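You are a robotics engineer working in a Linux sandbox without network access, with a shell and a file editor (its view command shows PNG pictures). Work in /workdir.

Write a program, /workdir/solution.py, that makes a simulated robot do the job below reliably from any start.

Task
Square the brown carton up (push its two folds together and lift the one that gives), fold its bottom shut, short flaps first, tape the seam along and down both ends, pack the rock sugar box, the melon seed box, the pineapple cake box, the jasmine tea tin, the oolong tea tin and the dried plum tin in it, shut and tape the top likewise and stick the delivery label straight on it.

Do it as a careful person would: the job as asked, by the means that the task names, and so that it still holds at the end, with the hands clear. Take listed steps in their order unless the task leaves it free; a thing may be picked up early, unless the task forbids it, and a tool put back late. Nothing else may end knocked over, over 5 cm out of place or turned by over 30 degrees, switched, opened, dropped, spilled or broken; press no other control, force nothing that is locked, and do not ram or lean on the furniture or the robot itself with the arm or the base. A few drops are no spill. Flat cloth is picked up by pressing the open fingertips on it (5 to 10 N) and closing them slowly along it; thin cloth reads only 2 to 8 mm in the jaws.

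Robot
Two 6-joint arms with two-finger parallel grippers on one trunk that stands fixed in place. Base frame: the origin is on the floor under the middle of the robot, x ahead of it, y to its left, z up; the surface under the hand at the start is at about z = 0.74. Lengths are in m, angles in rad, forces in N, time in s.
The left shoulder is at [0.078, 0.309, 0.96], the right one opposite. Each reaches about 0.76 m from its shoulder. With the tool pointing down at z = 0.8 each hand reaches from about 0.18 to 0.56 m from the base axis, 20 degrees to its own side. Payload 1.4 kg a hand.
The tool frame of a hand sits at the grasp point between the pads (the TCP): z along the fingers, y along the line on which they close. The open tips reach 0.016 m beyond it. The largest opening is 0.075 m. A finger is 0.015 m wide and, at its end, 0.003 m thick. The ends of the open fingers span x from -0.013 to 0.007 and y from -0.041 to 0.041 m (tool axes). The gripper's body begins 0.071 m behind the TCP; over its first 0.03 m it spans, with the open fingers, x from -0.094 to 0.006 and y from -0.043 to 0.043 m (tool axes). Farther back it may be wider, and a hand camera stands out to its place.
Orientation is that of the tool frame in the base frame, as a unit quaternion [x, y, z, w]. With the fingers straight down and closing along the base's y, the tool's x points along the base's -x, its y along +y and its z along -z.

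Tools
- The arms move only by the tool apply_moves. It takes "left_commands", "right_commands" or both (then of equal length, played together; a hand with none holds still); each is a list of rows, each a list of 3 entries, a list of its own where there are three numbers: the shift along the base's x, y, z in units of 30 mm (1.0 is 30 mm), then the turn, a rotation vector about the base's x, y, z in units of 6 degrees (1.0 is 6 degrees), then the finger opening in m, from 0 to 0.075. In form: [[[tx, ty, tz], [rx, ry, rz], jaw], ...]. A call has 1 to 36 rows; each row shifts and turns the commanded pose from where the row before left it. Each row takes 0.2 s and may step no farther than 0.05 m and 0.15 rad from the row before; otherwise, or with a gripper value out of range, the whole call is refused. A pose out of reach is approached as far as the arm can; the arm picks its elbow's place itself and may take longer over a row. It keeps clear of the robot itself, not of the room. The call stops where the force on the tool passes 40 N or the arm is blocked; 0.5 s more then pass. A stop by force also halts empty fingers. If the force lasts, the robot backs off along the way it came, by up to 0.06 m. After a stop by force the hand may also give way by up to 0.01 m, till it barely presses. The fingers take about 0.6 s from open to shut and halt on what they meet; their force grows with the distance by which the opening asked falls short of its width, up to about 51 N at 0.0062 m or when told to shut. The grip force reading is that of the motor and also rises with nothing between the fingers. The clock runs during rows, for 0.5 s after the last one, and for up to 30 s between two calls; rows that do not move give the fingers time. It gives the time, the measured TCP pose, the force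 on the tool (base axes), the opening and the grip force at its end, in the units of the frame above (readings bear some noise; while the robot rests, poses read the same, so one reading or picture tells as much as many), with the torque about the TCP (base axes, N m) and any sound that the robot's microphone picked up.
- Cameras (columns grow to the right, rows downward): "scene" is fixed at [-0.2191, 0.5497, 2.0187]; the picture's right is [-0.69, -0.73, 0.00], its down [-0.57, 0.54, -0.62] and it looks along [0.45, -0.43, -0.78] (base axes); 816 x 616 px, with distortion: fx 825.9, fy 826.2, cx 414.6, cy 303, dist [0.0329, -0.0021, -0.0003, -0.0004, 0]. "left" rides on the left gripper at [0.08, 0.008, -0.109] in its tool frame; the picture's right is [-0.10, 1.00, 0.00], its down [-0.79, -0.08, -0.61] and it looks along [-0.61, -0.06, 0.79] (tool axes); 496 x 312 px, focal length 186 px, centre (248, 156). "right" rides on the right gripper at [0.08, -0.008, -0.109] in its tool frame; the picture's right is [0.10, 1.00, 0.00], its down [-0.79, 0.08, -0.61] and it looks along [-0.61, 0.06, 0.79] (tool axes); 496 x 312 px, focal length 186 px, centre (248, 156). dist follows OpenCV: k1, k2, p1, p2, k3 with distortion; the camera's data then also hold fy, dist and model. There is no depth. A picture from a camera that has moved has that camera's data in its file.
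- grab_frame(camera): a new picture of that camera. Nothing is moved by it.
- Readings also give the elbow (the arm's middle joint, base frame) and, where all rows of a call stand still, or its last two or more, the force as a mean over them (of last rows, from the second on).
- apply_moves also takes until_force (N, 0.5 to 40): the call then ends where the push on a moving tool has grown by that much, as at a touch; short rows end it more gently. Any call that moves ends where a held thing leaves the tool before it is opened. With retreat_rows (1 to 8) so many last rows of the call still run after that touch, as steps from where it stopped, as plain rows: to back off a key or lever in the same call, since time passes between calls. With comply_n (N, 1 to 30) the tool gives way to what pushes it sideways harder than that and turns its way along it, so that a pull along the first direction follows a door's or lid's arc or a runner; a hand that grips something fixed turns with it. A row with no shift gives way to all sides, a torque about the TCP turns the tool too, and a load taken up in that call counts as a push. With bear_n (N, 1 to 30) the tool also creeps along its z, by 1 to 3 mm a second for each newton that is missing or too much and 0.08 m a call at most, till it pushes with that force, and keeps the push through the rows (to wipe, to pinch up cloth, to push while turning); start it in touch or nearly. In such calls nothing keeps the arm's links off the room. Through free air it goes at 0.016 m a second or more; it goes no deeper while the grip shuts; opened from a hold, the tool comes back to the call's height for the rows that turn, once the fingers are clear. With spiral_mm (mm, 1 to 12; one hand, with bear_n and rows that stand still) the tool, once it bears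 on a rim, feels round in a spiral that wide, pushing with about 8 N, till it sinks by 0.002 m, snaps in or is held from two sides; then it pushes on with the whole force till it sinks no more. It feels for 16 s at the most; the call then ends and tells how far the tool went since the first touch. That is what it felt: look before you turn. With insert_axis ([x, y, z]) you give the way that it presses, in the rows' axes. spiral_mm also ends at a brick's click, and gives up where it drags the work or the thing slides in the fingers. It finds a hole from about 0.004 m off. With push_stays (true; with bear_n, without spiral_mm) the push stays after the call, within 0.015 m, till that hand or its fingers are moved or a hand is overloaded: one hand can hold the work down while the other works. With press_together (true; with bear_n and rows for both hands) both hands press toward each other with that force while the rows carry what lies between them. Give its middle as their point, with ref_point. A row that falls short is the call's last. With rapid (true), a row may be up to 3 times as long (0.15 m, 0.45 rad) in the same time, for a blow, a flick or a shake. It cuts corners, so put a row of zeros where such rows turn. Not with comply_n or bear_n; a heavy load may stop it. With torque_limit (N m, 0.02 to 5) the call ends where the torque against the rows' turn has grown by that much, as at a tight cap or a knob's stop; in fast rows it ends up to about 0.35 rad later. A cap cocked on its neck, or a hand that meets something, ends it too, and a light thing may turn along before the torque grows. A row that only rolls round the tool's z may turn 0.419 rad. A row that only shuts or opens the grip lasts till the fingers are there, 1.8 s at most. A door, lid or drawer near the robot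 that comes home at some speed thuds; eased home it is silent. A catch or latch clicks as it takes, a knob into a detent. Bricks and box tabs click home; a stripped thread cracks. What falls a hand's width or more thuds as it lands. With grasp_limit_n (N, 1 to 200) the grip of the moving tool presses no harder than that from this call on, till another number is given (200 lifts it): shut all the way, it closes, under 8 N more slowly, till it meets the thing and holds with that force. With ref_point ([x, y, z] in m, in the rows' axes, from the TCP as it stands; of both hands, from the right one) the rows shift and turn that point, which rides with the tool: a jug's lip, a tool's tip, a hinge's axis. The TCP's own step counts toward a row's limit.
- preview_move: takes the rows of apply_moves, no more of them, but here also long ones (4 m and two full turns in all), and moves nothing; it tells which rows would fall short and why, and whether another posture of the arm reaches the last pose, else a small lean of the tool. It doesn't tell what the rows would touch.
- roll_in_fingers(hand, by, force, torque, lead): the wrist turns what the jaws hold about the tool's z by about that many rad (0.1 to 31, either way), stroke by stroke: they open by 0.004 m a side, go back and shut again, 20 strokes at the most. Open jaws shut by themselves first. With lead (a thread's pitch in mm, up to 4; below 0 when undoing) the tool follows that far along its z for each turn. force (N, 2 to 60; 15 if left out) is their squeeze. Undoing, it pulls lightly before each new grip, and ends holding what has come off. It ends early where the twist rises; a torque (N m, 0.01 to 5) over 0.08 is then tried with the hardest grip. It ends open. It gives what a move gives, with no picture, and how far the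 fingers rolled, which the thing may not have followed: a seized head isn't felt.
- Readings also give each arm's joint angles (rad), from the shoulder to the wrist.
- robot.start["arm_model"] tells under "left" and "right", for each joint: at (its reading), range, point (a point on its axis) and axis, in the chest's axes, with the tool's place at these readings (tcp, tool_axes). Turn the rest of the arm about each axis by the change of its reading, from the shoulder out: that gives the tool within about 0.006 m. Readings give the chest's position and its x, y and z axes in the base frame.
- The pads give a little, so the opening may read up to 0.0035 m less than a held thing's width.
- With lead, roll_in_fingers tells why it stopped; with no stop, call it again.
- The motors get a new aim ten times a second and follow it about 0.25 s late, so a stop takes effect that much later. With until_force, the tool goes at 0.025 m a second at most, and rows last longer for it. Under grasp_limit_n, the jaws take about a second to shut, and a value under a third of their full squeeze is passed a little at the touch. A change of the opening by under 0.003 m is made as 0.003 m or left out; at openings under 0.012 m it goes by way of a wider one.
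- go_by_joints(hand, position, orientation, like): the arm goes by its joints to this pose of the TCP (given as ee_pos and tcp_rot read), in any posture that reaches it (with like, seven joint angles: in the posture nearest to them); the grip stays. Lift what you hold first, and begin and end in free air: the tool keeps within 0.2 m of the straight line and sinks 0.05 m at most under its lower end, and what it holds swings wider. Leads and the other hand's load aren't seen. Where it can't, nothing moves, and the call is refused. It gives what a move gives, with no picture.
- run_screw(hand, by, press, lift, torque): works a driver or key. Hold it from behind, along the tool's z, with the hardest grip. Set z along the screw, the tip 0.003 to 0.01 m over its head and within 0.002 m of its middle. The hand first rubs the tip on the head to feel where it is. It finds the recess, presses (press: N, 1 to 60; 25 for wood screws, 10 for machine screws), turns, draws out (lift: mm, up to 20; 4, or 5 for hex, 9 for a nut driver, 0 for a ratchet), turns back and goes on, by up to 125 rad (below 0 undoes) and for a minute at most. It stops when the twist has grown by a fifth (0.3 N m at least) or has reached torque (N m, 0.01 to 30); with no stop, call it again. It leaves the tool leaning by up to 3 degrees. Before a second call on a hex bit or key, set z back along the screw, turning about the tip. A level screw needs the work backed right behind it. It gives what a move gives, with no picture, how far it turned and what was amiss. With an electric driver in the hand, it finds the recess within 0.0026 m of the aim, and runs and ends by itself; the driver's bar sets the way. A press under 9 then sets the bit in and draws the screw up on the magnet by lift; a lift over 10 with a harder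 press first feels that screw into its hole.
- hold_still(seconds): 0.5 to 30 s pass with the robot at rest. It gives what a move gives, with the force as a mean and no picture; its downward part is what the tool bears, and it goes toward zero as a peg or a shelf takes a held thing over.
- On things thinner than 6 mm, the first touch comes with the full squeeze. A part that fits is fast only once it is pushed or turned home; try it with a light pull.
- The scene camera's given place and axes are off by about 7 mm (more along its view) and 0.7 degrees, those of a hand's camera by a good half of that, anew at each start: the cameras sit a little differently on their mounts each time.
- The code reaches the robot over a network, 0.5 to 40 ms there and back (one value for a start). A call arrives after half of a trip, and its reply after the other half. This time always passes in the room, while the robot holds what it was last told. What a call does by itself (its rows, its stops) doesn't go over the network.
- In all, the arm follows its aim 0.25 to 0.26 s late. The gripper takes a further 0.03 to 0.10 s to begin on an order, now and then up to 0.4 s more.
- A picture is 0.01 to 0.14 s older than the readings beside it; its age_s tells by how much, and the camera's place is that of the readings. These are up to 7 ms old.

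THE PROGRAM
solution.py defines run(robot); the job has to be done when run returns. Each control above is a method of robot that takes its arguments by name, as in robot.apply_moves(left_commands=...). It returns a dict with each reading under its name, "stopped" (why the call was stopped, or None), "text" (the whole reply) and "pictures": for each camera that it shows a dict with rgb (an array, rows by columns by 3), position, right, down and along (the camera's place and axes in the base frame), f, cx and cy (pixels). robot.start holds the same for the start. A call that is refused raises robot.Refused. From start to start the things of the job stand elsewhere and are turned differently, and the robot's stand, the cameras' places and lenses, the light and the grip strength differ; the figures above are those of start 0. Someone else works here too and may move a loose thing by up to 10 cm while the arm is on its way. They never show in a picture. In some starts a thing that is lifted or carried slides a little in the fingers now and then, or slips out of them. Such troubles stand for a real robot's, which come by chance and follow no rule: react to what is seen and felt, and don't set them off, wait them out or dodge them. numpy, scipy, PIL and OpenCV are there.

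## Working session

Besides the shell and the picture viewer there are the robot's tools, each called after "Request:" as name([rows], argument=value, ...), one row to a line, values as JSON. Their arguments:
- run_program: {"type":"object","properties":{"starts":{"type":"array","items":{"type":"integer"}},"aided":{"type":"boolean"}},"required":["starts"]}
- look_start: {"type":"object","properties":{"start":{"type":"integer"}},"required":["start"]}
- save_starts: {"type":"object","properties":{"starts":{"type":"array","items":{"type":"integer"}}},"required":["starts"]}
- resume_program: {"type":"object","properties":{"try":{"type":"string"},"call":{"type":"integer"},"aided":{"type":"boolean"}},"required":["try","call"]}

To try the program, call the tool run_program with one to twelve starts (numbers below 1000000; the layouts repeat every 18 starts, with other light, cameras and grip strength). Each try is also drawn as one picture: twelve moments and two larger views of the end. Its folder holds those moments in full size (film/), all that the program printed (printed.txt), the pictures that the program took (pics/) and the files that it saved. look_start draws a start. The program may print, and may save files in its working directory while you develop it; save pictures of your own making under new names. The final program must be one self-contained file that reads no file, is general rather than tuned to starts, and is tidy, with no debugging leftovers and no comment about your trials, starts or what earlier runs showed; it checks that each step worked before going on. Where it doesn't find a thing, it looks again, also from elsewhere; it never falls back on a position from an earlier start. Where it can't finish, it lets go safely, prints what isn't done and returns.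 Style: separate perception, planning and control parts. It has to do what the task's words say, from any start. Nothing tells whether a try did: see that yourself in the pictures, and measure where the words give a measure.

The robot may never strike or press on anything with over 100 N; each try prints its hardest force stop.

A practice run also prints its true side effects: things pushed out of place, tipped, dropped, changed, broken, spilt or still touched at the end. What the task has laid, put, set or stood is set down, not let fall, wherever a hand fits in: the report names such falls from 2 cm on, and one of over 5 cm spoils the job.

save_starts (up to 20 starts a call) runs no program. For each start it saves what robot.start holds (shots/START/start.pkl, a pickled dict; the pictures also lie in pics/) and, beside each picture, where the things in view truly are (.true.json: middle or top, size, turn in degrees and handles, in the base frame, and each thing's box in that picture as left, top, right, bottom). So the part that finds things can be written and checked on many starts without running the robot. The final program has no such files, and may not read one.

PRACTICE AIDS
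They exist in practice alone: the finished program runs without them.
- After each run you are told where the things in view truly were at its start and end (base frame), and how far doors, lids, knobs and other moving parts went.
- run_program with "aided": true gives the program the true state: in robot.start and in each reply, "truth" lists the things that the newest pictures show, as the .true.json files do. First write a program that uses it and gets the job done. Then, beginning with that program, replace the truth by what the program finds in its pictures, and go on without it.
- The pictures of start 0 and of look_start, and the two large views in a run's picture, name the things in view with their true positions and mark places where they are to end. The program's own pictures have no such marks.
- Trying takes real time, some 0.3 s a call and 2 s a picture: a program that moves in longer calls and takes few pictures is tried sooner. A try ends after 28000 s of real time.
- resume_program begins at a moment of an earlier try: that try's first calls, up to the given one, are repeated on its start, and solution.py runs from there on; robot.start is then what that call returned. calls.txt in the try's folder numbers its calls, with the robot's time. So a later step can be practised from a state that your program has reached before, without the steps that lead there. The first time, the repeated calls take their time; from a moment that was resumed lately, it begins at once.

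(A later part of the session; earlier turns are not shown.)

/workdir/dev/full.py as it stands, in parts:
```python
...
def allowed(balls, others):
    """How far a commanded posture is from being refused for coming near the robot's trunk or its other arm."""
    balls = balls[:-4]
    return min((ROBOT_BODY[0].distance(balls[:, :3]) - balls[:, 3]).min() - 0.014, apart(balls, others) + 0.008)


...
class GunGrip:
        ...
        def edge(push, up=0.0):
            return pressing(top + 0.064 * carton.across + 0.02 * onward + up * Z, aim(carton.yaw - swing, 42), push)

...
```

```bash
cd /workdir
cat src/c_things.py src/d_wfind.py
```

```text
# ======================================================================================
# Models: the things
# ======================================================================================

class Prism:
    """A convex prism about the origin, from its outline (anticlockwise) and its height along z."""

    def __init__(self, outline, height):
        n = len(outline)
        self.corners = np.array([[*p, z] for z in (-height / 2, height / 2) for p in outline])
        along = np.roll(outline, -1, axis=0) - np.asarray(outline)
        self.normals = np.array([unit(vec(d[1], -d[0], 0)) for d in along] + [-Z, Z])
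        self.offsets = (self.corners @ self.normals.T).max(axis=0)
        # each edge: its two corners and its two faces
        self.edges = np.array([edge for i in range(n) for edge in (
            (i, (i + 1) % n, i, n), (n + i, n + (i + 1) % n, i, n + 1), (i, n + i, i, (i - 1) % n))])


@functools.cache
def cuboid(x, y, z):
    return Prism([(-x / 2, -y / 2), (x / 2, -y / 2), (x / 2, y / 2), (-x / 2, y / 2)], z)


@functools.cache
def cylinder(diameter, height):
    return Prism([0.503 * diameter * heading(a)[:2] for a in range(0, 360, 15)], height)


@dataclass
class Solid:
    """A prism in its place. One without a colour is not looked for, it only hides others."""
    shape: Prism
    middle: np.ndarray
    axes: np.ndarray
    colour: str = None

    def block(self):
        return Block(self.middle, self.shape.corners.max(axis=0), self.axes, len(self.shape.corners) > 8)

    def moved(self, R, p):
        return replace(self, middle=p + R @ self.middle, axes=R @ self.axes)

    def reach_of_rays(self, origin, directions):
        """How far each ray goes before it enters; infinite where it misses."""
        normals = self.shape.normals @ self.axes.T
        rate = directions @ normals.T
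        crossing = (self.shape.offsets - normals @ (origin - self.middle)) / np.where(rate == 0, 1e-12, rate)
        enter = np.where(rate < 0, crossing, -np.inf).max(axis=1)
        leave = np.where(rate >= 0, crossing, np.inf).min(axis=1)
        return np.where((enter < leave) & (enter > 0), enter, np.inf)


def solids_of(things):
    return [solid for thing in things for solid in thing.solids()]


def blocks_of(things):
    return [solid.block() for solid in solids_of(things)]


@dataclass
class Good:
    """One of the goods: place is under its middle, and its first size lies along yaw."""
    name: str
    colour: str
    size: tuple
    is_round: bool
    place: np.ndarray = None
    yaw: float = 0.0

    def middle(self):
        return self.place + self.size[2] / 2 * Z

    def top_spots(self, share=0.7):
        """Points spread over the middle of its top."""
        spots = np.array(list(itertools.product(*[np.linspace(-share / 2, share / 2, 5)] * 2, [1]))) * self.size
        return self.place + spots @ turn(Z, self.yaw).T

    def solids(self):
        shape = cylinder(*self.size[1:]) if self.is_round else cuboid(*self.size)
        return [Solid(shape, self.middle(), turn(Z, self.yaw), self.colour)]


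GOODS = [Good('rock sugar box', 'blue', (0.048, 0.066, 0.036), False),
         Good('melon seed box', 'yellow', (0.05, 0.068, 0.038), False),
         Good('pineapple cake box', 'orange', (0.05, 0.062, 0.03), False),
         Good('jasmine tea tin', 'green', (0.052, 0.052, 0.04), True),
         Good('oolong tea tin', 'red', (0.052, 0.052, 0.04), True),
         Good('dried plum tin', 'purple', (0.05, 0.05, 0.034), True)]

HALF_LENGTH, HALF_WIDTH = 0.1115, 0.0763    # from the middle of the carton to the middles of its walls
BOARD, FLAP = 0.0035, 0.075
LONG_HINGE, SHORT_HINGE = 0.051, 0.047      # from the middle of the walls' height
NEAR, FAR = 'near', 'far'
SHORT_FLAPS, LONG_FLAPS = (LEFT, RIGHT), (NEAR, FAR)
UNFOLDED, SHUT = (dict.fromkeys(SHORT_FLAPS + LONG_FLAPS, angle) for angle in (0.0, 90.0))


@dataclass
class Carton:
    """The carton, with its length along yaw (to the robot's right) and place under its middle.

    The flaps are those of the end that is worked on: it is up, or toward the robot where the carton
    lies. The other end is taped shut or has its flaps straight. Shear is 90 where it is square.
    """
    place: np.ndarray
    yaw: float
    lying: bool = False
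    taped: bool = False
    shear: float = 90.0
    flaps: dict = field(default_factory=UNFOLDED.copy)

    @property
    def along(self):
        return heading(self.yaw)

    @property
    def across(self):
        return heading(self.yaw + 90)

    def point(self, along=0.0, across=0.0, up=0.0):
        return self.place + along * self.along + across * self.across + up * Z

    def axes(self):
        """Its length, its width and the way to the end that is worked on."""
        return np.column_stack([self.along, Z, -self.across] if self.lying else [self.along, self.across, Z])

    def middle(self):
        if self.lying:
            return self.point(up=HALF_WIDTH * sin(self.shear) + BOARD / 2)
        return self.point(up=LONG_HINGE + (BOARD / 2 if self.taped else FLAP))

    def is_shut(self):
        return bool(min(self.flaps.values()) > 72)

    def balance(self):
        """The centre of mass of the empty carton."""
        return self.middle() + 0.014 * (self.taped - self.is_shut()) * self.axes()[:, 2]

    def top(self):
        """The middle of the seam once the upper flaps are shut."""
        return self.middle() + (LONG_HINGE + BOARD / 2) * Z

    def tape_spots(self):
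        """For the top and for each end: points that the tape has to cover, and the way that they face."""
        parts = [(self.top() + np.linspace(-0.1, 0.1, 9)[:, None] * self.along, Z)]
        for out in (self.along, -self.along):
            parts.append((self.top() + (HALF_LENGTH + BOARD / 2) * out - np.linspace(0.012, 0.04, 5)[:, None] * Z, out))
        return parts

    def wall(self, side):
        """The middle of a wall, the way along it and the way inward."""
        length, width, end = self.axes().T
        slant = cos(self.shear) * length + sin(self.shear) * width
        offset, way = {NEAR: (-HALF_WIDTH * slant, length), FAR: (HALF_WIDTH * slant, -length),
                       LEFT: (-HALF_LENGTH * length, -slant), RIGHT: (HALF_LENGTH * length, slant)}[side]
        return self.middle() + offset, way, np.cross(end, way)

    def hinge(self, side):
        """The middle of a flap's crease, the way along it and the way inward."""
        middle, way, inward = self.wall(side)
        return middle + (LONG_HINGE if side in LONG_FLAPS else SHORT_HINGE) * self.axes()[:, 2], way, inward

    def hull(self):
        upper = FLAP * cos(min(90, *self.flaps.values()))
        lower = 0 if self.taped else FLAP
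        half = vec(HALF_LENGTH + HALF_WIDTH * abs(cos(self.shear)), HALF_WIDTH, LONG_HINGE + (upper + lower) / 2)
        return Block(self.middle() + (upper - lower) / 2 * self.axes()[:, 2], half + BOARD / 2, self.axes())

    def flattened(self):
        """The lying carton pressed flat about its left fold."""
        return FlatCarton(self.point(FlatCarton.size[0] / 2 - HALF_LENGTH - HALF_WIDTH * cos(self.shear)), self.yaw)

    def with_flaps(self, **angles):
        return replace(self, flaps={**self.flaps, **angles})

    def solids(self):
        end, solids = self.axes()[:, 2], []
        for side, angle in self.flaps.items():
            middle, way, inward = self.wall(side)
            half, hinge = (HALF_LENGTH, LONG_HINGE) if side in LONG_FLAPS else (HALF_WIDTH, SHORT_HINGE)
            solids.append(Solid(cuboid(2 * half + BOARD, 2 * hinge, BOARD), middle,
                                np.column_stack([way, end, -inward]), 'brown'))
            for sign, fold in ((1, angle), (-1, 90 * self.taped)):
                out = sign * cos(fold) * end + sin(fold) * inward
                solids.append(Solid(cuboid(2 * half - BOARD, FLAP, BOARD), middle + sign * hinge * end + FLAP / 2 * out,
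                                    np.column_stack([way, out, np.cross(way, out)]), 'brown'))
        return solids


@dataclass
class FlatCarton:
    """The carton as it comes, with its two outer folds along yaw from its middle."""
    place: np.ndarray
    yaw: float
    size = (0.37, 2 * (LONG_HINGE + FLAP), 0.01)
    lying, shear = True, 0.0

    def flattened(self):
        return self

    def fold(self, side):
        return self.place - SIDE[side] * self.size[0] / 2 * heading(self.yaw)

    def hull(self):
        return standing_block(self.place, self.size, self.yaw)

    def opened(self, shear):
        """The carton opened up about its left fold."""
        place = self.fold(LEFT) + (HALF_LENGTH + HALF_WIDTH * cos(shear)) * heading(self.yaw)
        return Carton(place, self.yaw, lying=True, shear=shear)

    def solids(self):
        return [Solid(cuboid(*self.size), self.place + self.size[2] / 2 * Z, turn(Z, self.yaw), 'brown')]


LABEL_SIZE = (0.114, 0.076, 0.0004)
LABEL_LEVEL = TABLE + 0.075


def label_on(carton, half):
    """The label as it is to lie on one half of the shut carton."""
    return Good('label', 'white', LABEL_SIZE, False, carton.top() + half * 0.031 * carton.across, carton.yaw)


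@dataclass
class Feeder:
    """The label feeder; place is under the label's middle, and yaw points away from its free end."""
    place: np.ndarray
    yaw: float
    loaded: bool = True

    def label(self):
        return Good('label', 'white', LABEL_SIZE, False, at_height(self.place, LABEL_LEVEL), self.yaw)

    def free_end(self):
        return at_height(self.place, LABEL_LEVEL) - LABEL_SIZE[0] / 2 * heading(self.yaw)

    def solids(self):
        R = turn(Z, self.yaw)
        body = Solid(cuboid(0.108, 0.119, 0.074), self.place + R @ vec(0.03, 0, 0.037), R, 'dark')
        return [body] + self.label().solids() * self.loaded


GUN_LEVEL = 0.029                           # half its thickness
GUN_ROLL, GUN_ROLLER = vec(0.0375, 0.0085, 0), vec(0.1425, -0.0515, 0)
GUN_HANDLE = vec(-0.087, -0.0185, 0)


@dataclass
class Gun:
    """The tape gun, lying on its side, with its head toward yaw."""
    place: np.ndarray
    yaw: float

    def pose(self):
        return self.place + GUN_LEVEL * Z, turn(Z, self.yaw)

    def solids(self):
        p, R = self.pose()
        parts = [(cylinder(0.108, 0.05), GUN_ROLL, 'brown'), (cylinder(0.076, 0.002), GUN_ROLL + 0.025 * Z, 'red'),
                 (cuboid(0.128, 0.022, 0.031), GUN_HANDLE, 'red'), (cylinder(0.022, 0.052), GUN_ROLLER, 'dark'),
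                 (cuboid(0.06, 0.04, 0.058), vec(0.11, -0.03, 0), None)]
        return [Solid(shape, p + R @ middle, R, colour) for shape, middle, colour in parts]


# ======================================================================================
# Perception: finding things
# ======================================================================================

SCENE = 'scene'
SURE = 0.45         # share of an outline that has to lie on edges of the pictures


def placed(thing, values):
    return replace(thing, place=vec(values[0], values[1], thing.place[2]), yaw=values[2])


def hiding(things):
    return [replace(solid, colour=None) for solid in solids_of(things)]


def fit_thing(make, guess, spread, views, others):
    """The thing, made from values that begin with its place, whose outline fits best; and the fit.

    Each view is allowed a small error of its own, in height and in its line of sight.
    """
    cover, thing, size = hiding(others), make(guess), len(guess)

    def scene(values):
        solids = make(values).solids() + cover
        return [(replace(view, position=view.position + error[0] * Z, centre=view.centre + error[1:]), solids)
                for view, error in zip(views, values[size:].reshape(-1, 3))]

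    views = [view for view in views if any(view.shows(solid.block().corners()).any() for solid in thing.solids())]
    reach = max([view.focal[0] * 2 * spread[0] / norm(thing.place - view.position) for view in views] + [7])
    fit = fit_outlines(scene, [*guess] + [0, 0, 0] * len(views), [*spread] + [0.0015, 0.4, 0.4] * len(views),
                       (int(min(reach, 24)), 5, 3) if views else ())
    return make(fit.values), fit


def refine(thing, views, others=(), shift=0.012, spin=8.0):
    """The thing in the place nearby where its outline fits best, and the fit."""
    return fit_thing(functools.partial(placed, thing), [*thing.place[:2], thing.yaw], [shift, shift, spin], views, others)


def colour_spots(thing):
    """By colour: points spread over the solids of a thing and points on the table around it, about its place."""
    solids, spots = [s for s in placed(thing, NONE).solids() if s.colour and s.block().half[0] > 0.02], {}
    for solid in solids:
        half = solid.shape.corners.max(axis=0) * (0.75 if solid.block().is_round else 0.92)
        steps = [np.linspace(-h, h, min(6, max(2, round(h / 0.012)))) if h > 0.006 else [h] for h in half]
        steps[2] = steps[2][-1:] if solid.axes[2, 2] > 0.9 else steps[2]
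        spots.setdefault(solid.colour, []).extend(solid.middle + solid.axes @ p for p in itertools.product(*steps))
    corners = np.vstack([solid.block().corners() for solid in solids])
    around = [at_height(corners[(corners @ heading(a)).argmax()] + 0.025 * heading(a), TABLE) for a in range(15, 360, 30)]
    return {colour: (np.array(points[::1 + len(points) // 40]), np.array(around)) for colour, points in spots.items()}


def likely_places(thing, views, low, high, yaws, step):
    """The places (x, y, yaw) where the pictures show all the colours of a thing and not around it, best first."""
    grid = np.array(list(itertools.product(np.arange(low[0], high[0], step), np.arange(low[1], high[1], step), [0])))

    def mean_at(view, shown, spots):
        points = (grid[:, None] + spots).reshape(-1, 3)
        column, row = np.clip(view.project(points) + 1.5, 0, vec(*shown.shape[::-1]) - 1).astype(int).T
        return shown[row, column].reshape(len(grid), -1).mean(axis=1)

    by_colour = []
    for colour, (spots, around) in colour_spots(thing).items():
        by_colour.append(np.zeros((len(yaws), len(grid))))
        for view in views:
            own = likeness(view.rgb, colour)
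            inside, outside = np.pad((own - 0.3) * (view.hidden == 0), 1), np.pad(own * (view.hidden == 0), 1)
            for i, R in enumerate(turn(Z, yaw) for yaw in yaws):
                by_colour[-1][i] += mean_at(view, inside, spots @ R.T) - 0.7 * mean_at(view, outside, around @ R.T)
    scores = np.mean(by_colour, axis=0) + np.min(by_colour, axis=0)
    while scores.max() > 0.05:
        i, k = np.unravel_index(scores.argmax(), scores.shape)
        yield vec(grid[k, 0], grid[k, 1], yaws[i])
        scores[:, np.linalg.norm(grid - grid[k], axis=1) < 0.045] = 0


def search(thing, views, low, high, yaws, others=(), step=0.012):
    """Look for a thing anywhere between two corners; None if it isn't seen."""
    thing = replace(thing, place=TABLE * Z)
    spins = (-45, 0, 45, 90) if isinstance(thing, Good) and not thing.is_round else (0,)
    found = []
    for values in itertools.islice(likely_places(thing, views, low, high, yaws, step), 3):
        found += [refine(placed(thing, values + spin * Z), views, others, 0.012, 12) for spin in spins]
    found = [(candidate, fit) for candidate, fit in found if fit.share > SURE and not any(
        block.distance(candidate.place + 0.015 * Z) < 0.005 for block in blocks_of(others))]
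    return max(found, key=lambda pair: pair[1].found * pair[1].share)[0] if found else None


def find_again(thing, views, others, shift=0.01, spin=5.0):
    """The thing near its last place or, if it has been moved, a little way off; None if it isn't seen well."""
    found, fit = refine(thing, views, others, shift, spin)
    if fit.share < 0.65:
        yaws = thing.yaw + (np.zeros(1) if isinstance(thing, Good) else np.arange(-48, 49, 8))
        moved = search(thing, views, thing.place - 0.15, thing.place + 0.15, yaws, others)
        if moved is not None:
            found, fit = max((found, fit), refine(moved, views, others, 0.01, 5), key=lambda pair: pair[1].share)
    return found if fit.share > SURE and fit.found > 14 and fit.spread[:2].max() < 0.002 else None


def refine_carton(carton, views, others):
    """Like refine, but the carton's shear and the angles of its folded flaps are fitted as well."""
    if isinstance(carton, FlatCarton):
        return refine(carton, views, others)

    def make(values):
        return replace(placed(carton, values), shear=values[3], flaps=dict(zip(carton.flaps, np.minimum(values[4:8], 110))))

    rigid = carton.taped or max(carton.flaps.values()) > 30
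    return fit_thing(make, [*carton.place[:2], carton.yaw, carton.shear, *carton.flaps.values()],
                     [0.012, 0.012, 5, 1 if rigid else 7] + [
                         0.1 if carton.is_shut() else 8 if 5 < angle < 88 else 2 for angle in carton.flaps.values()],
                     views, others)


def find_carton(guesses, views, others):
    """The carton in the likeliest of several shapes, near their places or a little way off; None if it isn't seen."""
    def worth(pair):
        return pair[1].found * pair[1].share

    found, fit = max((refine_carton(guess, views, others) for guess in guesses), key=worth)
    if fit.share < SURE + 0.05:
        moved = [refine_carton(placed(guess, values), views, others) for guess in guesses
                 for values in itertools.islice(likely_places(guess, views, guess.place - 0.16, guess.place + 0.16,
                                                              guess.yaw + np.arange(-48, 49, 8), 0.016), 1)]
        found, fit = max([(found, fit)] + moved, key=worth)
    found, fit = refine_carton(found, views, others)
    return found if fit.share > SURE and fit.spread[:2].max() < 0.002 else None


def find_label(carton, views):
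    """The label on the carton's top; None if it isn't seen there."""
    label, fit = max((refine(label_on(carton, half), views, [carton], 0.015, 6) for half in (-1, 1)),
                     key=lambda pair: pair[1].found * pair[1].share)
    return label if fit.share > SURE and fit.found > 14 else None


def in_sight(eye, spots, facing, things):
    """Which of the spots, on a face that looks one way, can be seen from a point."""
    distance = np.linalg.norm(spots - eye, axis=1)
    rays = (spots - eye) / distance[:, None]
    return np.all([rays @ facing < -0.25] + [s.reach_of_rays(eye, rays) > distance - 0.012 for s in solids_of(things)], axis=0)


def colours_at(view, spots):
    return view.sample(view.project(spots)[None])[0]


def colour_share(view, spots, colour, things):
    """How many of the spots that a view shows from above have a colour; None if it shows too few."""
    shown = view.shows(spots) & in_sight(view.position, spots, Z, things)
    return likeness(colours_at(view, spots[shown]), colour).mean() if shown.mean() > 0.3 else None


def tape_shown(view, carton, spots, facing):
    """Which of the spots on the carton a view shows with tape on them, which is deeper in colour than the board."""
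    lanes = [spots + off * carton.across for off in (-0.05, -0.008, 0.008, 0.05)]
    depth = [chroma(colours_at(view, lane)).sum(axis=1) for lane in lanes]
    shown = np.all([view.shows(lane) for lane in lanes], axis=0) & in_sight(view.position, spots, facing, [carton])
    return shown & (np.minimum(depth[1], depth[2]) - (depth[0] + depth[3]) / 2 > 0.22)


def confirmed(things, views):
    """Those of the named things whose outlines the views bear out."""
    def is_seen(name):
        solids = things[name].solids() + hiding(thing for other, thing in things.items() if other != name)
        outlines = [Outline(view, solids, 3) for view in views]
        return sum(o.share() * len(o.pixels) for o in outlines) > SURE * sum(len(o.pixels) for o in outlines)

    return {name: thing for name, thing in things.items() if is_seen(name)}


def find_on_table(views, known):
    """Add to the known things, by name, those that the views show."""
    wanted = [('carton', FlatCarton(NONE, 0), (0.2, -0.55), (0.7, 0.15), np.arange(-150, -29, 6), 0.02),
              ('gun', Gun(NONE, 0), (0.25, -0.85), (0.75, -0.25), np.arange(-180, 180, 12), 0.016),
              ('feeder', Feeder(NONE, 0), (0.4, -0.45), (0.9, 0.3), np.arange(-60, 61, 12), 0.014)]
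    wanted += [(good.name, good, (0.15, -0.3), (0.9, 0.55), [0], 0.01) for good in GOODS]
    known = dict(known)
    for name, thing, low, high, yaws, step in wanted:
        thing = known.get(name) or search(thing, views, low, high, yaws, list(known.values()), step)
        if thing is not None:
            known[name] = thing
    return known


class TableMap:
    """Where the table is, and what stands on it apart from the known things."""
    LOW, CELL, SHAPE = vec(0.1, -0.95), 0.01, (85, 155)

    def __init__(self, views, things):
        cells = np.indices(self.SHAPE).reshape(2, -1).T
        spots = np.column_stack([self.LOW + self.CELL * cells, np.full(len(cells), TABLE)])
        solids = solids_of(things)
        votes, seen = np.zeros(len(spots)), np.zeros(len(spots))
        for view in views:
            rays = spots - view.position
            clear = view.shows(spots) & (rays[:, 2] < -0.3 * np.linalg.norm(rays, axis=1))
            for solid in solids:
                clear[clear] = solid.reach_of_rays(view.position, rays[clear]) > 1
            rgb = view.sample(view.project(spots).reshape(*self.SHAPE, 2)).reshape(-1, 3)
            votes += clear * likeness(rgb, 'table') * (rgb.max(axis=1) < 0.68)
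            seen += clear
        under = np.min([block.distance(spots) for block in blocks_of(things)], axis=0) < 0.025
        bare = ((votes > 0.45 * seen) | under).reshape(self.SHAPE).astype(np.uint8)
        bare = cv2.morphologyEx(bare, cv2.MORPH_OPEN, np.ones((4, 4), np.uint8))
        parts = cv2.connectedComponents(bare, connectivity=4)[1]
        top = parts == np.bincount(parts[under.reshape(self.SHAPE) & (parts > 0)]).argmax()
        self.top = cv2.fillConvexPoly(np.zeros_like(bare), cv2.convexHull(cv2.findNonZero(top.astype(np.uint8))), 1)
        taken = (seen.reshape(self.SHAPE) > 0) & (bare == 0) & (np.maximum.accumulate(
            cv2.erode(self.top, np.ones((7, 7), np.uint8)), axis=0) > 0)
        self.taken = cv2.morphologyEx(taken.astype(np.uint8), cv2.MORPH_OPEN, np.ones((4, 4), np.uint8))
        self.room = cv2.distanceTransform(self.top, cv2.DIST_L2, 3) * self.CELL

    def room_at(self, points):
        """How far points are from the table's edge."""
        cells = np.rint((np.atleast_2d(points)[:, :2] - self.LOW) / self.CELL).astype(int)
        return self.room[tuple(np.clip(cells, 0, np.array(self.SHAPE) - 1).T)]

    def blocks(self, strip=6, height=0.3):
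        """The unknown things, each reaching from its front to the far side of the table."""
        blocks = []
        for first in range(0, self.SHAPE[1] - strip, strip):
            rows = np.flatnonzero(self.taken[:, first:first + strip].sum(axis=1) >= strip / 2)
            if len(rows):
                front = self.LOW + self.CELL * vec(rows[0], first + strip / 2 - 0.5)
                blocks.append(standing_block(front + vec(0.3, 0), (0.6, strip * self.CELL, height)))
        return blocks


# ======================================================================================
# Perception: calibration
# ======================================================================================

@dataclass
class Shot:
    """A picture with its camera as given, and the joint readings of the arm that carries it."""
    camera: str
    view: View
    joints: np.ndarray = None


class Calibration:
    """How the arms and the cameras truly stand: nine errors for each arm, then six for each camera."""
    SPREAD = np.concatenate([[0.015, 0.015, 0.015, 0.05, 0.04, 0.04, 0.004, 0.004, 0.004]] * 2
                            + [[0.004] * 3 + [0.005] * 3] * 2 + [[0.007, 0.007, 0.012] + [0.012] * 3])

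    def __init__(self, values=np.zeros(len(SPREAD))):
        self.values = values
        self.arm = {LEFT: Arm(LEFT, values[:9]), RIGHT: Arm(RIGHT, values[9:18])}
        self.mount = dict(zip((LEFT, RIGHT, SCENE), values[18:].reshape(3, 6)))

    def view(self, shot):
        view, error = shot.view, self.mount[shot.camera]
        position, axes = view.position + view.axes @ error[:3], view.axes @ from_rotvec(error[3:])
        if shot.camera != SCENE:
            (p0, R0), (p, R) = ideal_pose(shot.camera, shot.joints), self.arm[shot.camera].pose(shot.joints)
            position, axes = p + R @ R0.T @ (position - p0), R @ R0.T @ axes
        return replace(view, position=position, axes=axes)


def match_freely(view, solids, pivot):
    """The outline of solids, matched to a picture whose camera may be well off; None if there is no match."""
    def scene(values):
        E = from_rotvec(values[3:])
        return [(replace(view, position=pivot + values[:3] + E @ (view.position - pivot), axes=E @ view.axes), solids)]

    fit = fit_outlines(scene, np.zeros(6), [0.018] * 3 + [0.05] * 3, (32, 10, 4), 1500)
    return Outline(*scene(fit.values)[0], 3) if fit.share > 0.5 and fit.found > 25 else None


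def calibrate(shots, things):
    """Fit the errors of the arms and cameras, and the places of the things, to all the pictures at once.

    Returns the calibration, the things and how many pictures of each camera agreed.
    """
    given, size = Calibration(), len(Calibration.SPREAD)
    solids = solids_of(things.values())
    matches = [(shot, Outline(shot.view, solids, 3) if shot.camera == SCENE else
                match_freely(given.view(shot), solids, ideal_pose(shot.camera, shot.joints)[0])) for shot in shots]
    matches = [(shot, outline) for shot, outline in matches if outline is not None]

    def unpack(values):
        return Calibration(values[:size]), {name: placed(thing, pose) for (name, thing), pose
                                            in zip(things.items(), values[size:].reshape(-1, 3))}

    def scene_of(chosen):
        def scene(values):
            calibration, moved = unpack(values)
            solids = solids_of(moved.values())
            return [(calibration.view(shot), solids) for shot in chosen]
        return scene

    guess = np.concatenate([np.zeros(size)] + [[*thing.place[:2], thing.yaw] for thing in things.values()])
    spread = np.concatenate([Calibration.SPREAD] + [[0.03, 0.03, 10]] * len(things))
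    used, outlines = zip(*matches)
    fit = fit_outlines(scene_of(used), guess, spread, (40, 6, 3, 3), 0, outlines)
    agreed = dict.fromkeys((LEFT, RIGHT, SCENE), 0)
    for shot, (view, solids) in zip(shots, scene_of(shots)(fit.values)):
        agreed[shot.camera] += int(Outline(view, solids, 3).share() > SURE)
    return *unpack(fit.values), agreed
```

```bash
cd /workdir; cat src/d_vision.py
```

```text
# ======================================================================================
# Perception: pictures
# ======================================================================================

# Colours as (log red / green, log green / blue), from pale to deep, once the table has its own colour.
COLOURS = {'table': [(0.07, 0.19)], 'white': [(0.0, 0.02)], 'brown': [(0.23, 0.35), (0.38, 0.62), (0.44, 0.85)],
           'blue': [(-0.16, -0.21), (-0.7, -0.57)], 'yellow': [(0.14, 0.65), (0.26, 1.7)],
           'orange': [(0.44, 0.4), (0.64, 0.72), (0.76, 1.4)], 'green': [(-0.2, 0.22), (-0.62, 0.5)],
           'red': [(0.58, 0.1), (1.15, 0.14)], 'purple': [(0.17, -0.28), (0.45, -0.72)]}
EDGE_BIAS = 0.5     # pixels by which the brighter side of an edge seems to spread


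def chroma(rgb):
    logs = np.log(np.maximum(rgb, 0) + 0.015)
    return np.stack([logs[..., 0] - logs[..., 1], logs[..., 1] - logs[..., 2]], axis=-1)


@functools.cache
def colour_chart(colour):
    """For chromas from -2 to 2 in steps of 0.01: how surely each is the named colour."""
    grid = np.stack(np.mgrid[-200:201, -200:201], axis=-1) / 100
    distance = {}
    for name, line in COLOURS.items():
        shades = [shade for a, b in zip(line, line[1:]) for shade in np.linspace(a, b, 12)] or line
        distance[name] = np.min([np.linalg.norm(grid - shade, axis=-1) for shade in shades], axis=0)
    mine = distance.pop(colour)
    return np.clip(0.5 + (np.min(list(distance.values()), axis=0) - mine) / 0.12, 0, 1)


def likeness(rgb, colour):
    """How surely (0 to 1) each pixel has the named colour; the table has a brightness of about 0.5."""
    c, light = chroma(rgb), rgb.max(axis=-1)
    if colour == 'dark':
        return np.clip((0.36 - light) / 0.1, 0, 1) * np.clip(3.5 - 10 * np.linalg.norm(c + vec(0.03, 0.1), axis=-1), 0, 1)
    index = np.clip(100 * c + 200.5, 0, 400).astype(int)
    darkest = {'white': 0.6, 'table': 0.2}.get(colour, 0.06)
    return colour_chart(colour)[index[..., 0], index[..., 1]] * np.clip(0.5 + 4 * (light / darkest - 1), 0, 1)


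@dataclass
class View:
    """A colour-balanced picture with its camera; hidden marks the pixels that the robot may cover."""
    rgb: np.ndarray
    position: np.ndarray
    axes: np.ndarray
    focal: np.ndarray
    centre: np.ndarray
    lens: np.ndarray
    hidden: np.ndarray = None

    @classmethod
    def of(cls, picture):
        return cls(picture['rgb'].astype(np.float32) / 255, vec(*picture['position']),
                   np.column_stack([picture['right'], picture['down'], picture['along']]),
                   vec(picture['f'], picture.get('fy', picture['f'])), vec(picture['cx'], picture['cy']) - 0.5,
                   vec(*picture.get('dist', [0] * 5)), np.zeros(picture['rgb'].shape[:2], np.uint8))

    def depth(self, points):
        return (points - self.position) @ self.axes[:, 2]

    def project(self, points):
        local = (np.atleast_2d(points) - self.position) @ self.axes
        x, y = (local[:, :2] / np.maximum(local[:, 2:], 1e-3)).T
        if self.lens.any():
            k1, k2, p1, p2, k3 = self.lens
            r = np.minimum(x * x + y * y, 1.0)
            gain = 1 + r * (k1 + r * (k2 + r * k3))
            x, y = x * gain + 2 * p1 * x * y + p2 * (r + 2 * x * x), y * gain + p1 * (r + 2 * y * y) + 2 * p2 * x * y
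        return np.column_stack([x, y]) * self.focal + self.centre

    def rays(self, pixels):
        flat = (np.atleast_2d(pixels) - self.centre) / self.focal
        if self.lens.any():
            flat = cv2.undistortPoints(flat[:, None], np.eye(3), self.lens)[:, 0]
        rays = np.column_stack([flat, np.ones(len(flat))]) @ self.axes.T
        return rays / np.linalg.norm(rays, axis=1, keepdims=True)

    def on_level(self, pixels, z):
        rays = self.rays(pixels)
        return self.position + rays * (z - self.position[2]) / np.minimum(rays[:, 2:], -1e-3)

    def is_open(self, pixels):
        """Whether pixels lie in the picture and clear of the robot."""
        height, width = self.hidden.shape
        column, row = np.moveaxis(np.rint(np.clip(pixels, -1, 9999)).astype(int), -1, 0)
        inside = (column > 0) & (column < width - 1) & (row > 0) & (row < height - 1)
        return inside & (self.hidden[row * inside, column * inside] == 0)

    def shows(self, points):
        return (self.depth(points) > 0.03) & self.is_open(self.project(points))

    def sample(self, pixels):
        """Colours at an array (rows, columns, 2) of pixel places."""
        return cv2.remap(self.rgb, pixels.astype(np.float32), None, cv2.INTER_LINEAR, borderMode=cv2.BORDER_REPLICATE)

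    def hide(self, corners, border):
        """Mark as hidden what a convex body with these corners covers."""
        ahead = list(zip(corners, self.depth(corners) - 0.01))
        points = [p for p, d in ahead if d > 0]
        points += [p + (q - p) * d / (d - e) for p, d in ahead for q, e in ahead if d > 0 >= e]
        if points:
            hull = cv2.convexHull(self.project(np.array(points)).astype(np.int32))
            cv2.fillConvexPoly(self.hidden, hull, 1)
            cv2.polylines(self.hidden, [hull], True, 1, 2 * border)

    def hide_own_hand(self, p, R, jaw):
        for side in (1, -1):
            self.hide(p + (FINGER_CORNERS + jaw / 2 * Y) * vec(1, side, 1) @ R.T, 6)
        palm = Block(vec(-0.044, 0, -0.078), vec(0.051, max(0.045, jaw / 2 + 0.025), 0.02), np.eye(3))
        self.hide(p + palm.corners() @ R.T, 6)

    def hide_balls(self, balls):
        for ball, pixel, depth in zip(balls, self.project(balls[:, :3]), self.depth(balls[:, :3])):
            if depth > ball[3] and np.abs(pixel).max() < 1500:
                radius = self.focal[0] * (ball[3] + 0.012) * (norm(ball[:3] - self.position) / depth) / depth
                cv2.circle(self.hidden, np.rint(pixel).astype(int).tolist(), int(radius), 1, -1)


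def table_gains(view):
    """Factors for red, green and blue that give the table its standard colour, or None if too little shows."""
    spots = np.array([[x, y, TABLE] for x in np.arange(0.3, 0.72, 0.008) for y in np.arange(-0.6, 0.15, 0.008)])
    spots = spots[view.shows(spots)]
    if len(spots) < 400:
        return None
    rgb = view.sample(view.project(spots)[None])[0]
    c = chroma(rgb)
    near = (np.linalg.norm(c - COLOURS['table'][0], axis=1) < 0.2) & (rgb[:, 1] > 0.55 * np.percentile(rgb[:, 1], 70))
    if near.sum() < 250:
        return None
    usual = np.median(c[near], axis=0)
    for _ in range(5):
        usual = c[near & (np.linalg.norm(c - usual, axis=1) <= max(0.07, np.linalg.norm(c[near] - usual, axis=1).min()))].mean(axis=0)
    red, blue = COLOURS['table'][0] - usual
    green = np.median(rgb[near & (np.linalg.norm(c - usual, axis=1) < 0.1), 1])
    return (0.47 / green * np.exp(vec(red, 0, -blue))).astype(np.float32)


# ======================================================================================
# Perception: fitting outlines
# ======================================================================================

class Outline:
    """Points on the outlines of some solids as a view shows them, with the picture's edges near each."""

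    def __init__(self, view, solids, reach):
        owner, local, tangent = self._points(view, solids)
        self.owner, self.local = owner, local
        points = self.points(solids)
        rays = points - view.position
        distance = np.linalg.norm(rays, axis=1)
        keep = view.shows(points) & (points[:, 2] > TABLE - 0.004)
        for i, solid in enumerate(solids):
            keep &= (owner == i) | (solid.reach_of_rays(view.position, rays / distance[:, None]) > distance - 0.004)
        self.owner, self.local, points, tangent = owner[keep], local[keep], points[keep], tangent[keep]
        self.pixels = view.project(points)
        self.offsets, self.weights, self.normals = np.zeros((0, 4)), np.zeros((0, 4)), np.zeros((0, 2))
        if len(points):
            along = view.project(points + 1e-4 * tangent) - self.pixels
            self.normals = np.column_stack([along[:, 1], -along[:, 0]]) / np.linalg.norm(along, axis=1, keepdims=True)
            middles = np.array([solid.middle for solid in solids])[self.owner]
            inward = view.project(points + 1e-3 * (middles - points)) - self.pixels
            self.normals *= -np.sign((inward * self.normals).sum(axis=1, keepdims=True))
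            self._find_edges(view, solids, reach)

    @staticmethod
    def _points(view, solids):
        owner, local, tangent = [0], [NONE + 99], [X]
        for i, solid in enumerate(solids):
            shape, eye = solid.shape, (view.position - solid.middle) @ solid.axes
            facing = shape.normals @ eye > shape.offsets
            rim = shape.edges[facing[shape.edges[:, 2]] != facing[shape.edges[:, 3]]] if solid.colour else []
            for a, b, _, _ in rim:
                a, b = shape.corners[a], shape.corners[b]
                count = int(view.focal[0] * norm(np.cross(a - eye, b - eye)) / norm((a + b) / 2 - eye) ** 2 / 5 + 0.7)
                count = min(count, 40) if norm(b - a) > 1.2 * BOARD else 0
                owner += [i] * count
                local += [a + (b - a) * (k + 0.5) / count for k in range(count)]
                tangent += [solid.axes @ (b - a) / norm(b - a)] * count
        return np.array(owner), np.array(local), np.array(tangent)

    def points(self, solids):
        axes = np.array([solid.axes for solid in solids])[self.owner]
        return np.array([solid.middle for solid in solids])[self.owner] + np.einsum('nij,nj->ni', axes, self.local)

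    def _behind(self, view, solids):
        """For each point: whether its own colour lies beyond it, and whether that is the same flat face."""
        rays = view.rays(self.pixels + 3 * self.normals)
        reaches = np.array([solid.reach_of_rays(view.position, rays) for solid in solids])
        beyond, hit = reaches.argmin(axis=0), np.isfinite(reaches.min(axis=0))
        colours = np.array([str(solid.colour) for solid in solids])
        faces, middles = np.array([s.axes[:, 2] for s in solids]), np.array([s.middle for s in solids])
        alike = hit & (colours[beyond] == colours[self.owner])
        level = (np.abs((faces[beyond] * faces[self.owner]).sum(axis=1)) > 0.95) & (
            np.abs(((middles[beyond] - middles[self.owner]) * faces[self.owner]).sum(axis=1)) < 0.008)
        return colours[self.owner], alike, alike & level

    def _find_edges(self, view, solids, reach):
        """Keep, for each point, the four likeliest edges along its normal."""
        colours, inner, flush = self._behind(view, solids)
        steps = np.arange(-reach - 4, reach + 5)
        line = self.pixels[:, None] + steps[:, None] * self.normals[:, None]
        side = self.normals[:, None, ::-1] * vec(1.3, -1.3)
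        rgb = sum(view.sample(line + k * side) for k in (-1, 0, 1)) / 3
        own = np.zeros(rgb.shape[:2])
        for colour in set(colours):
            own[colours == colour] = likeness(rgb[colours == colour], colour)
        step = np.linalg.norm(rgb[:, 2:] - rgb[:, :-2], axis=-1) / ((rgb[:, 2:] + rgb[:, :-2]).mean(axis=-1) / 2 + 0.1)
        before, at, after = step[:, 2:-4], step[:, 3:-3], step[:, 4:-2]
        inside, outside = (own[:, :-8] + own[:, 1:-7] + own[:, 2:-6]) / 3, (own[:, 7:-1] + own[:, 8:]) / 2
        clear = view.is_open(line)
        weight = (np.clip(at / 0.12 - 0.25, 0, 1) * ((at >= before) & (at > after)) * clear[:, 2:-6] * clear[:, 6:-2]
                  * np.clip(1.5 * inside, 0, 1) * np.where(inner[:, None], 0.6 * outside, 1 - 0.9 * outside))
        offset = steps[4:-4] + 0.5 * (before - after) / np.minimum(before - 2 * at + after, -1e-6)
        offset += EDGE_BIAS * np.where(colours == 'white', -1, 1)[:, None]
        best = np.argsort(-weight * (1 - 0.3 * np.abs(steps[4:-4]) / reach), axis=1)[:, :4]
        self.offsets = np.clip(np.take_along_axis(offset, best, 1), -reach - 1, reach + 1)[~flush]
        self.weights = np.take_along_axis(weight, best, 1)[~flush]
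        self.owner, self.local, self.pixels, self.normals, self.inner = (
            a[~flush] for a in (self.owner, self.local, self.pixels, self.normals, inner))

    def share(self):
        """How much of it lies on edges of the picture."""
        return (self.weights * np.exp(-0.5 * (self.offsets / 1.2) ** 2)).max(axis=1).sum() / max(len(self.pixels), 12)

    def shifts(self, view, solids):
        """How far each point has moved along its normal, in pixels, with the view and solids changed."""
        return ((view.project(self.points(solids)) - self.pixels) * self.normals).sum(axis=1)


@dataclass
class Fit:
    values: np.ndarray
    spread: np.ndarray      # how far off each value may still be
    found: float            # how many outline points lie on an edge of the picture
    points: int

    @property
    def share(self):
        return self.found / max(self.points, 12)


def fit_outlines(scene, guess, spread, reaches=(16, 6, 3), tries=300, matched=None):
    """The values near guess for which scene(values), a list of (view, solids), best fits its pictures.

    Outlines that have been matched to their edges already may be given for the first round.
    """
    guess, spread = np.asarray(guess, float), np.asarray(spread, float)
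    size, chance = len(guess), np.random.default_rng(0)
    at, fit = np.zeros(size), Fit(guess, spread, 0, 0)
    for reach in reaches:
        outlines = matched or [Outline(view, solids, reach) for view, solids in scene(guess + at * spread)]
        matched = None
        offsets, weights = (np.vstack([getattr(o, name) for o in outlines]) for name in ('offsets', 'weights'))
        if len(offsets) < 6:
            break
        shifts = np.column_stack([np.concatenate([o.shifts(*seen) for o, seen in zip(outlines, scene(
            guess + (at + 0.01 * nudge) * spread))]) for nudge in np.eye(size, size + 1, 1).T])
        offsets, slopes = offsets - shifts[:, :1], (shifts[:, 1:] - shifts[:, :1]) / 0.01

        def support(step, width):
            return weights * np.exp(-0.5 * ((offsets - (step @ slopes.T)[..., None]) / width) ** 2)

        def worth(step, width):
            return 0.5 * support(step, width).max(axis=-1).sum(axis=-1) - 0.5 * ((at + step) ** 2).sum(axis=-1)

        def climb(step, width):
            while True:
                for _ in range(4):
                    pull = support(step, width)
                    pull /= (pull.sum(axis=1, keepdims=True) + 0.15) * (2 * width ** 2)
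                    normal = (slopes.T * pull.sum(axis=1)) @ slopes + np.eye(size)
                    step = np.linalg.solve(normal, slopes.T @ (pull * offsets).sum(axis=1) - at)
                if width <= 1:
                    return step, normal
                width = max(1.0, 0.6 * width)

        starts = [(np.zeros(size), reach / 2), (np.zeros(size), 1.5)]
        if tries and reach > 4:
            steps = chance.normal(0, 1, (tries, size))
            steps /= np.maximum(1, np.sqrt(((steps @ slopes.T) ** 2).mean(axis=1, keepdims=True)) / (0.7 * reach))
            starts += [(step, reach / 5) for step in steps[np.argsort(-worth(steps, reach / 5))[:4]]]
        step, normal = max((climb(*start) for start in starts), key=lambda result: worth(result[0], 1.2))
        at = at + step
        fit = Fit(guess + at * spread, spread * np.sqrt(np.diag(np.linalg.inv(normal))),
                  float(support(step, 1.2).max(axis=1).sum()), len(offsets))
    return fit
```

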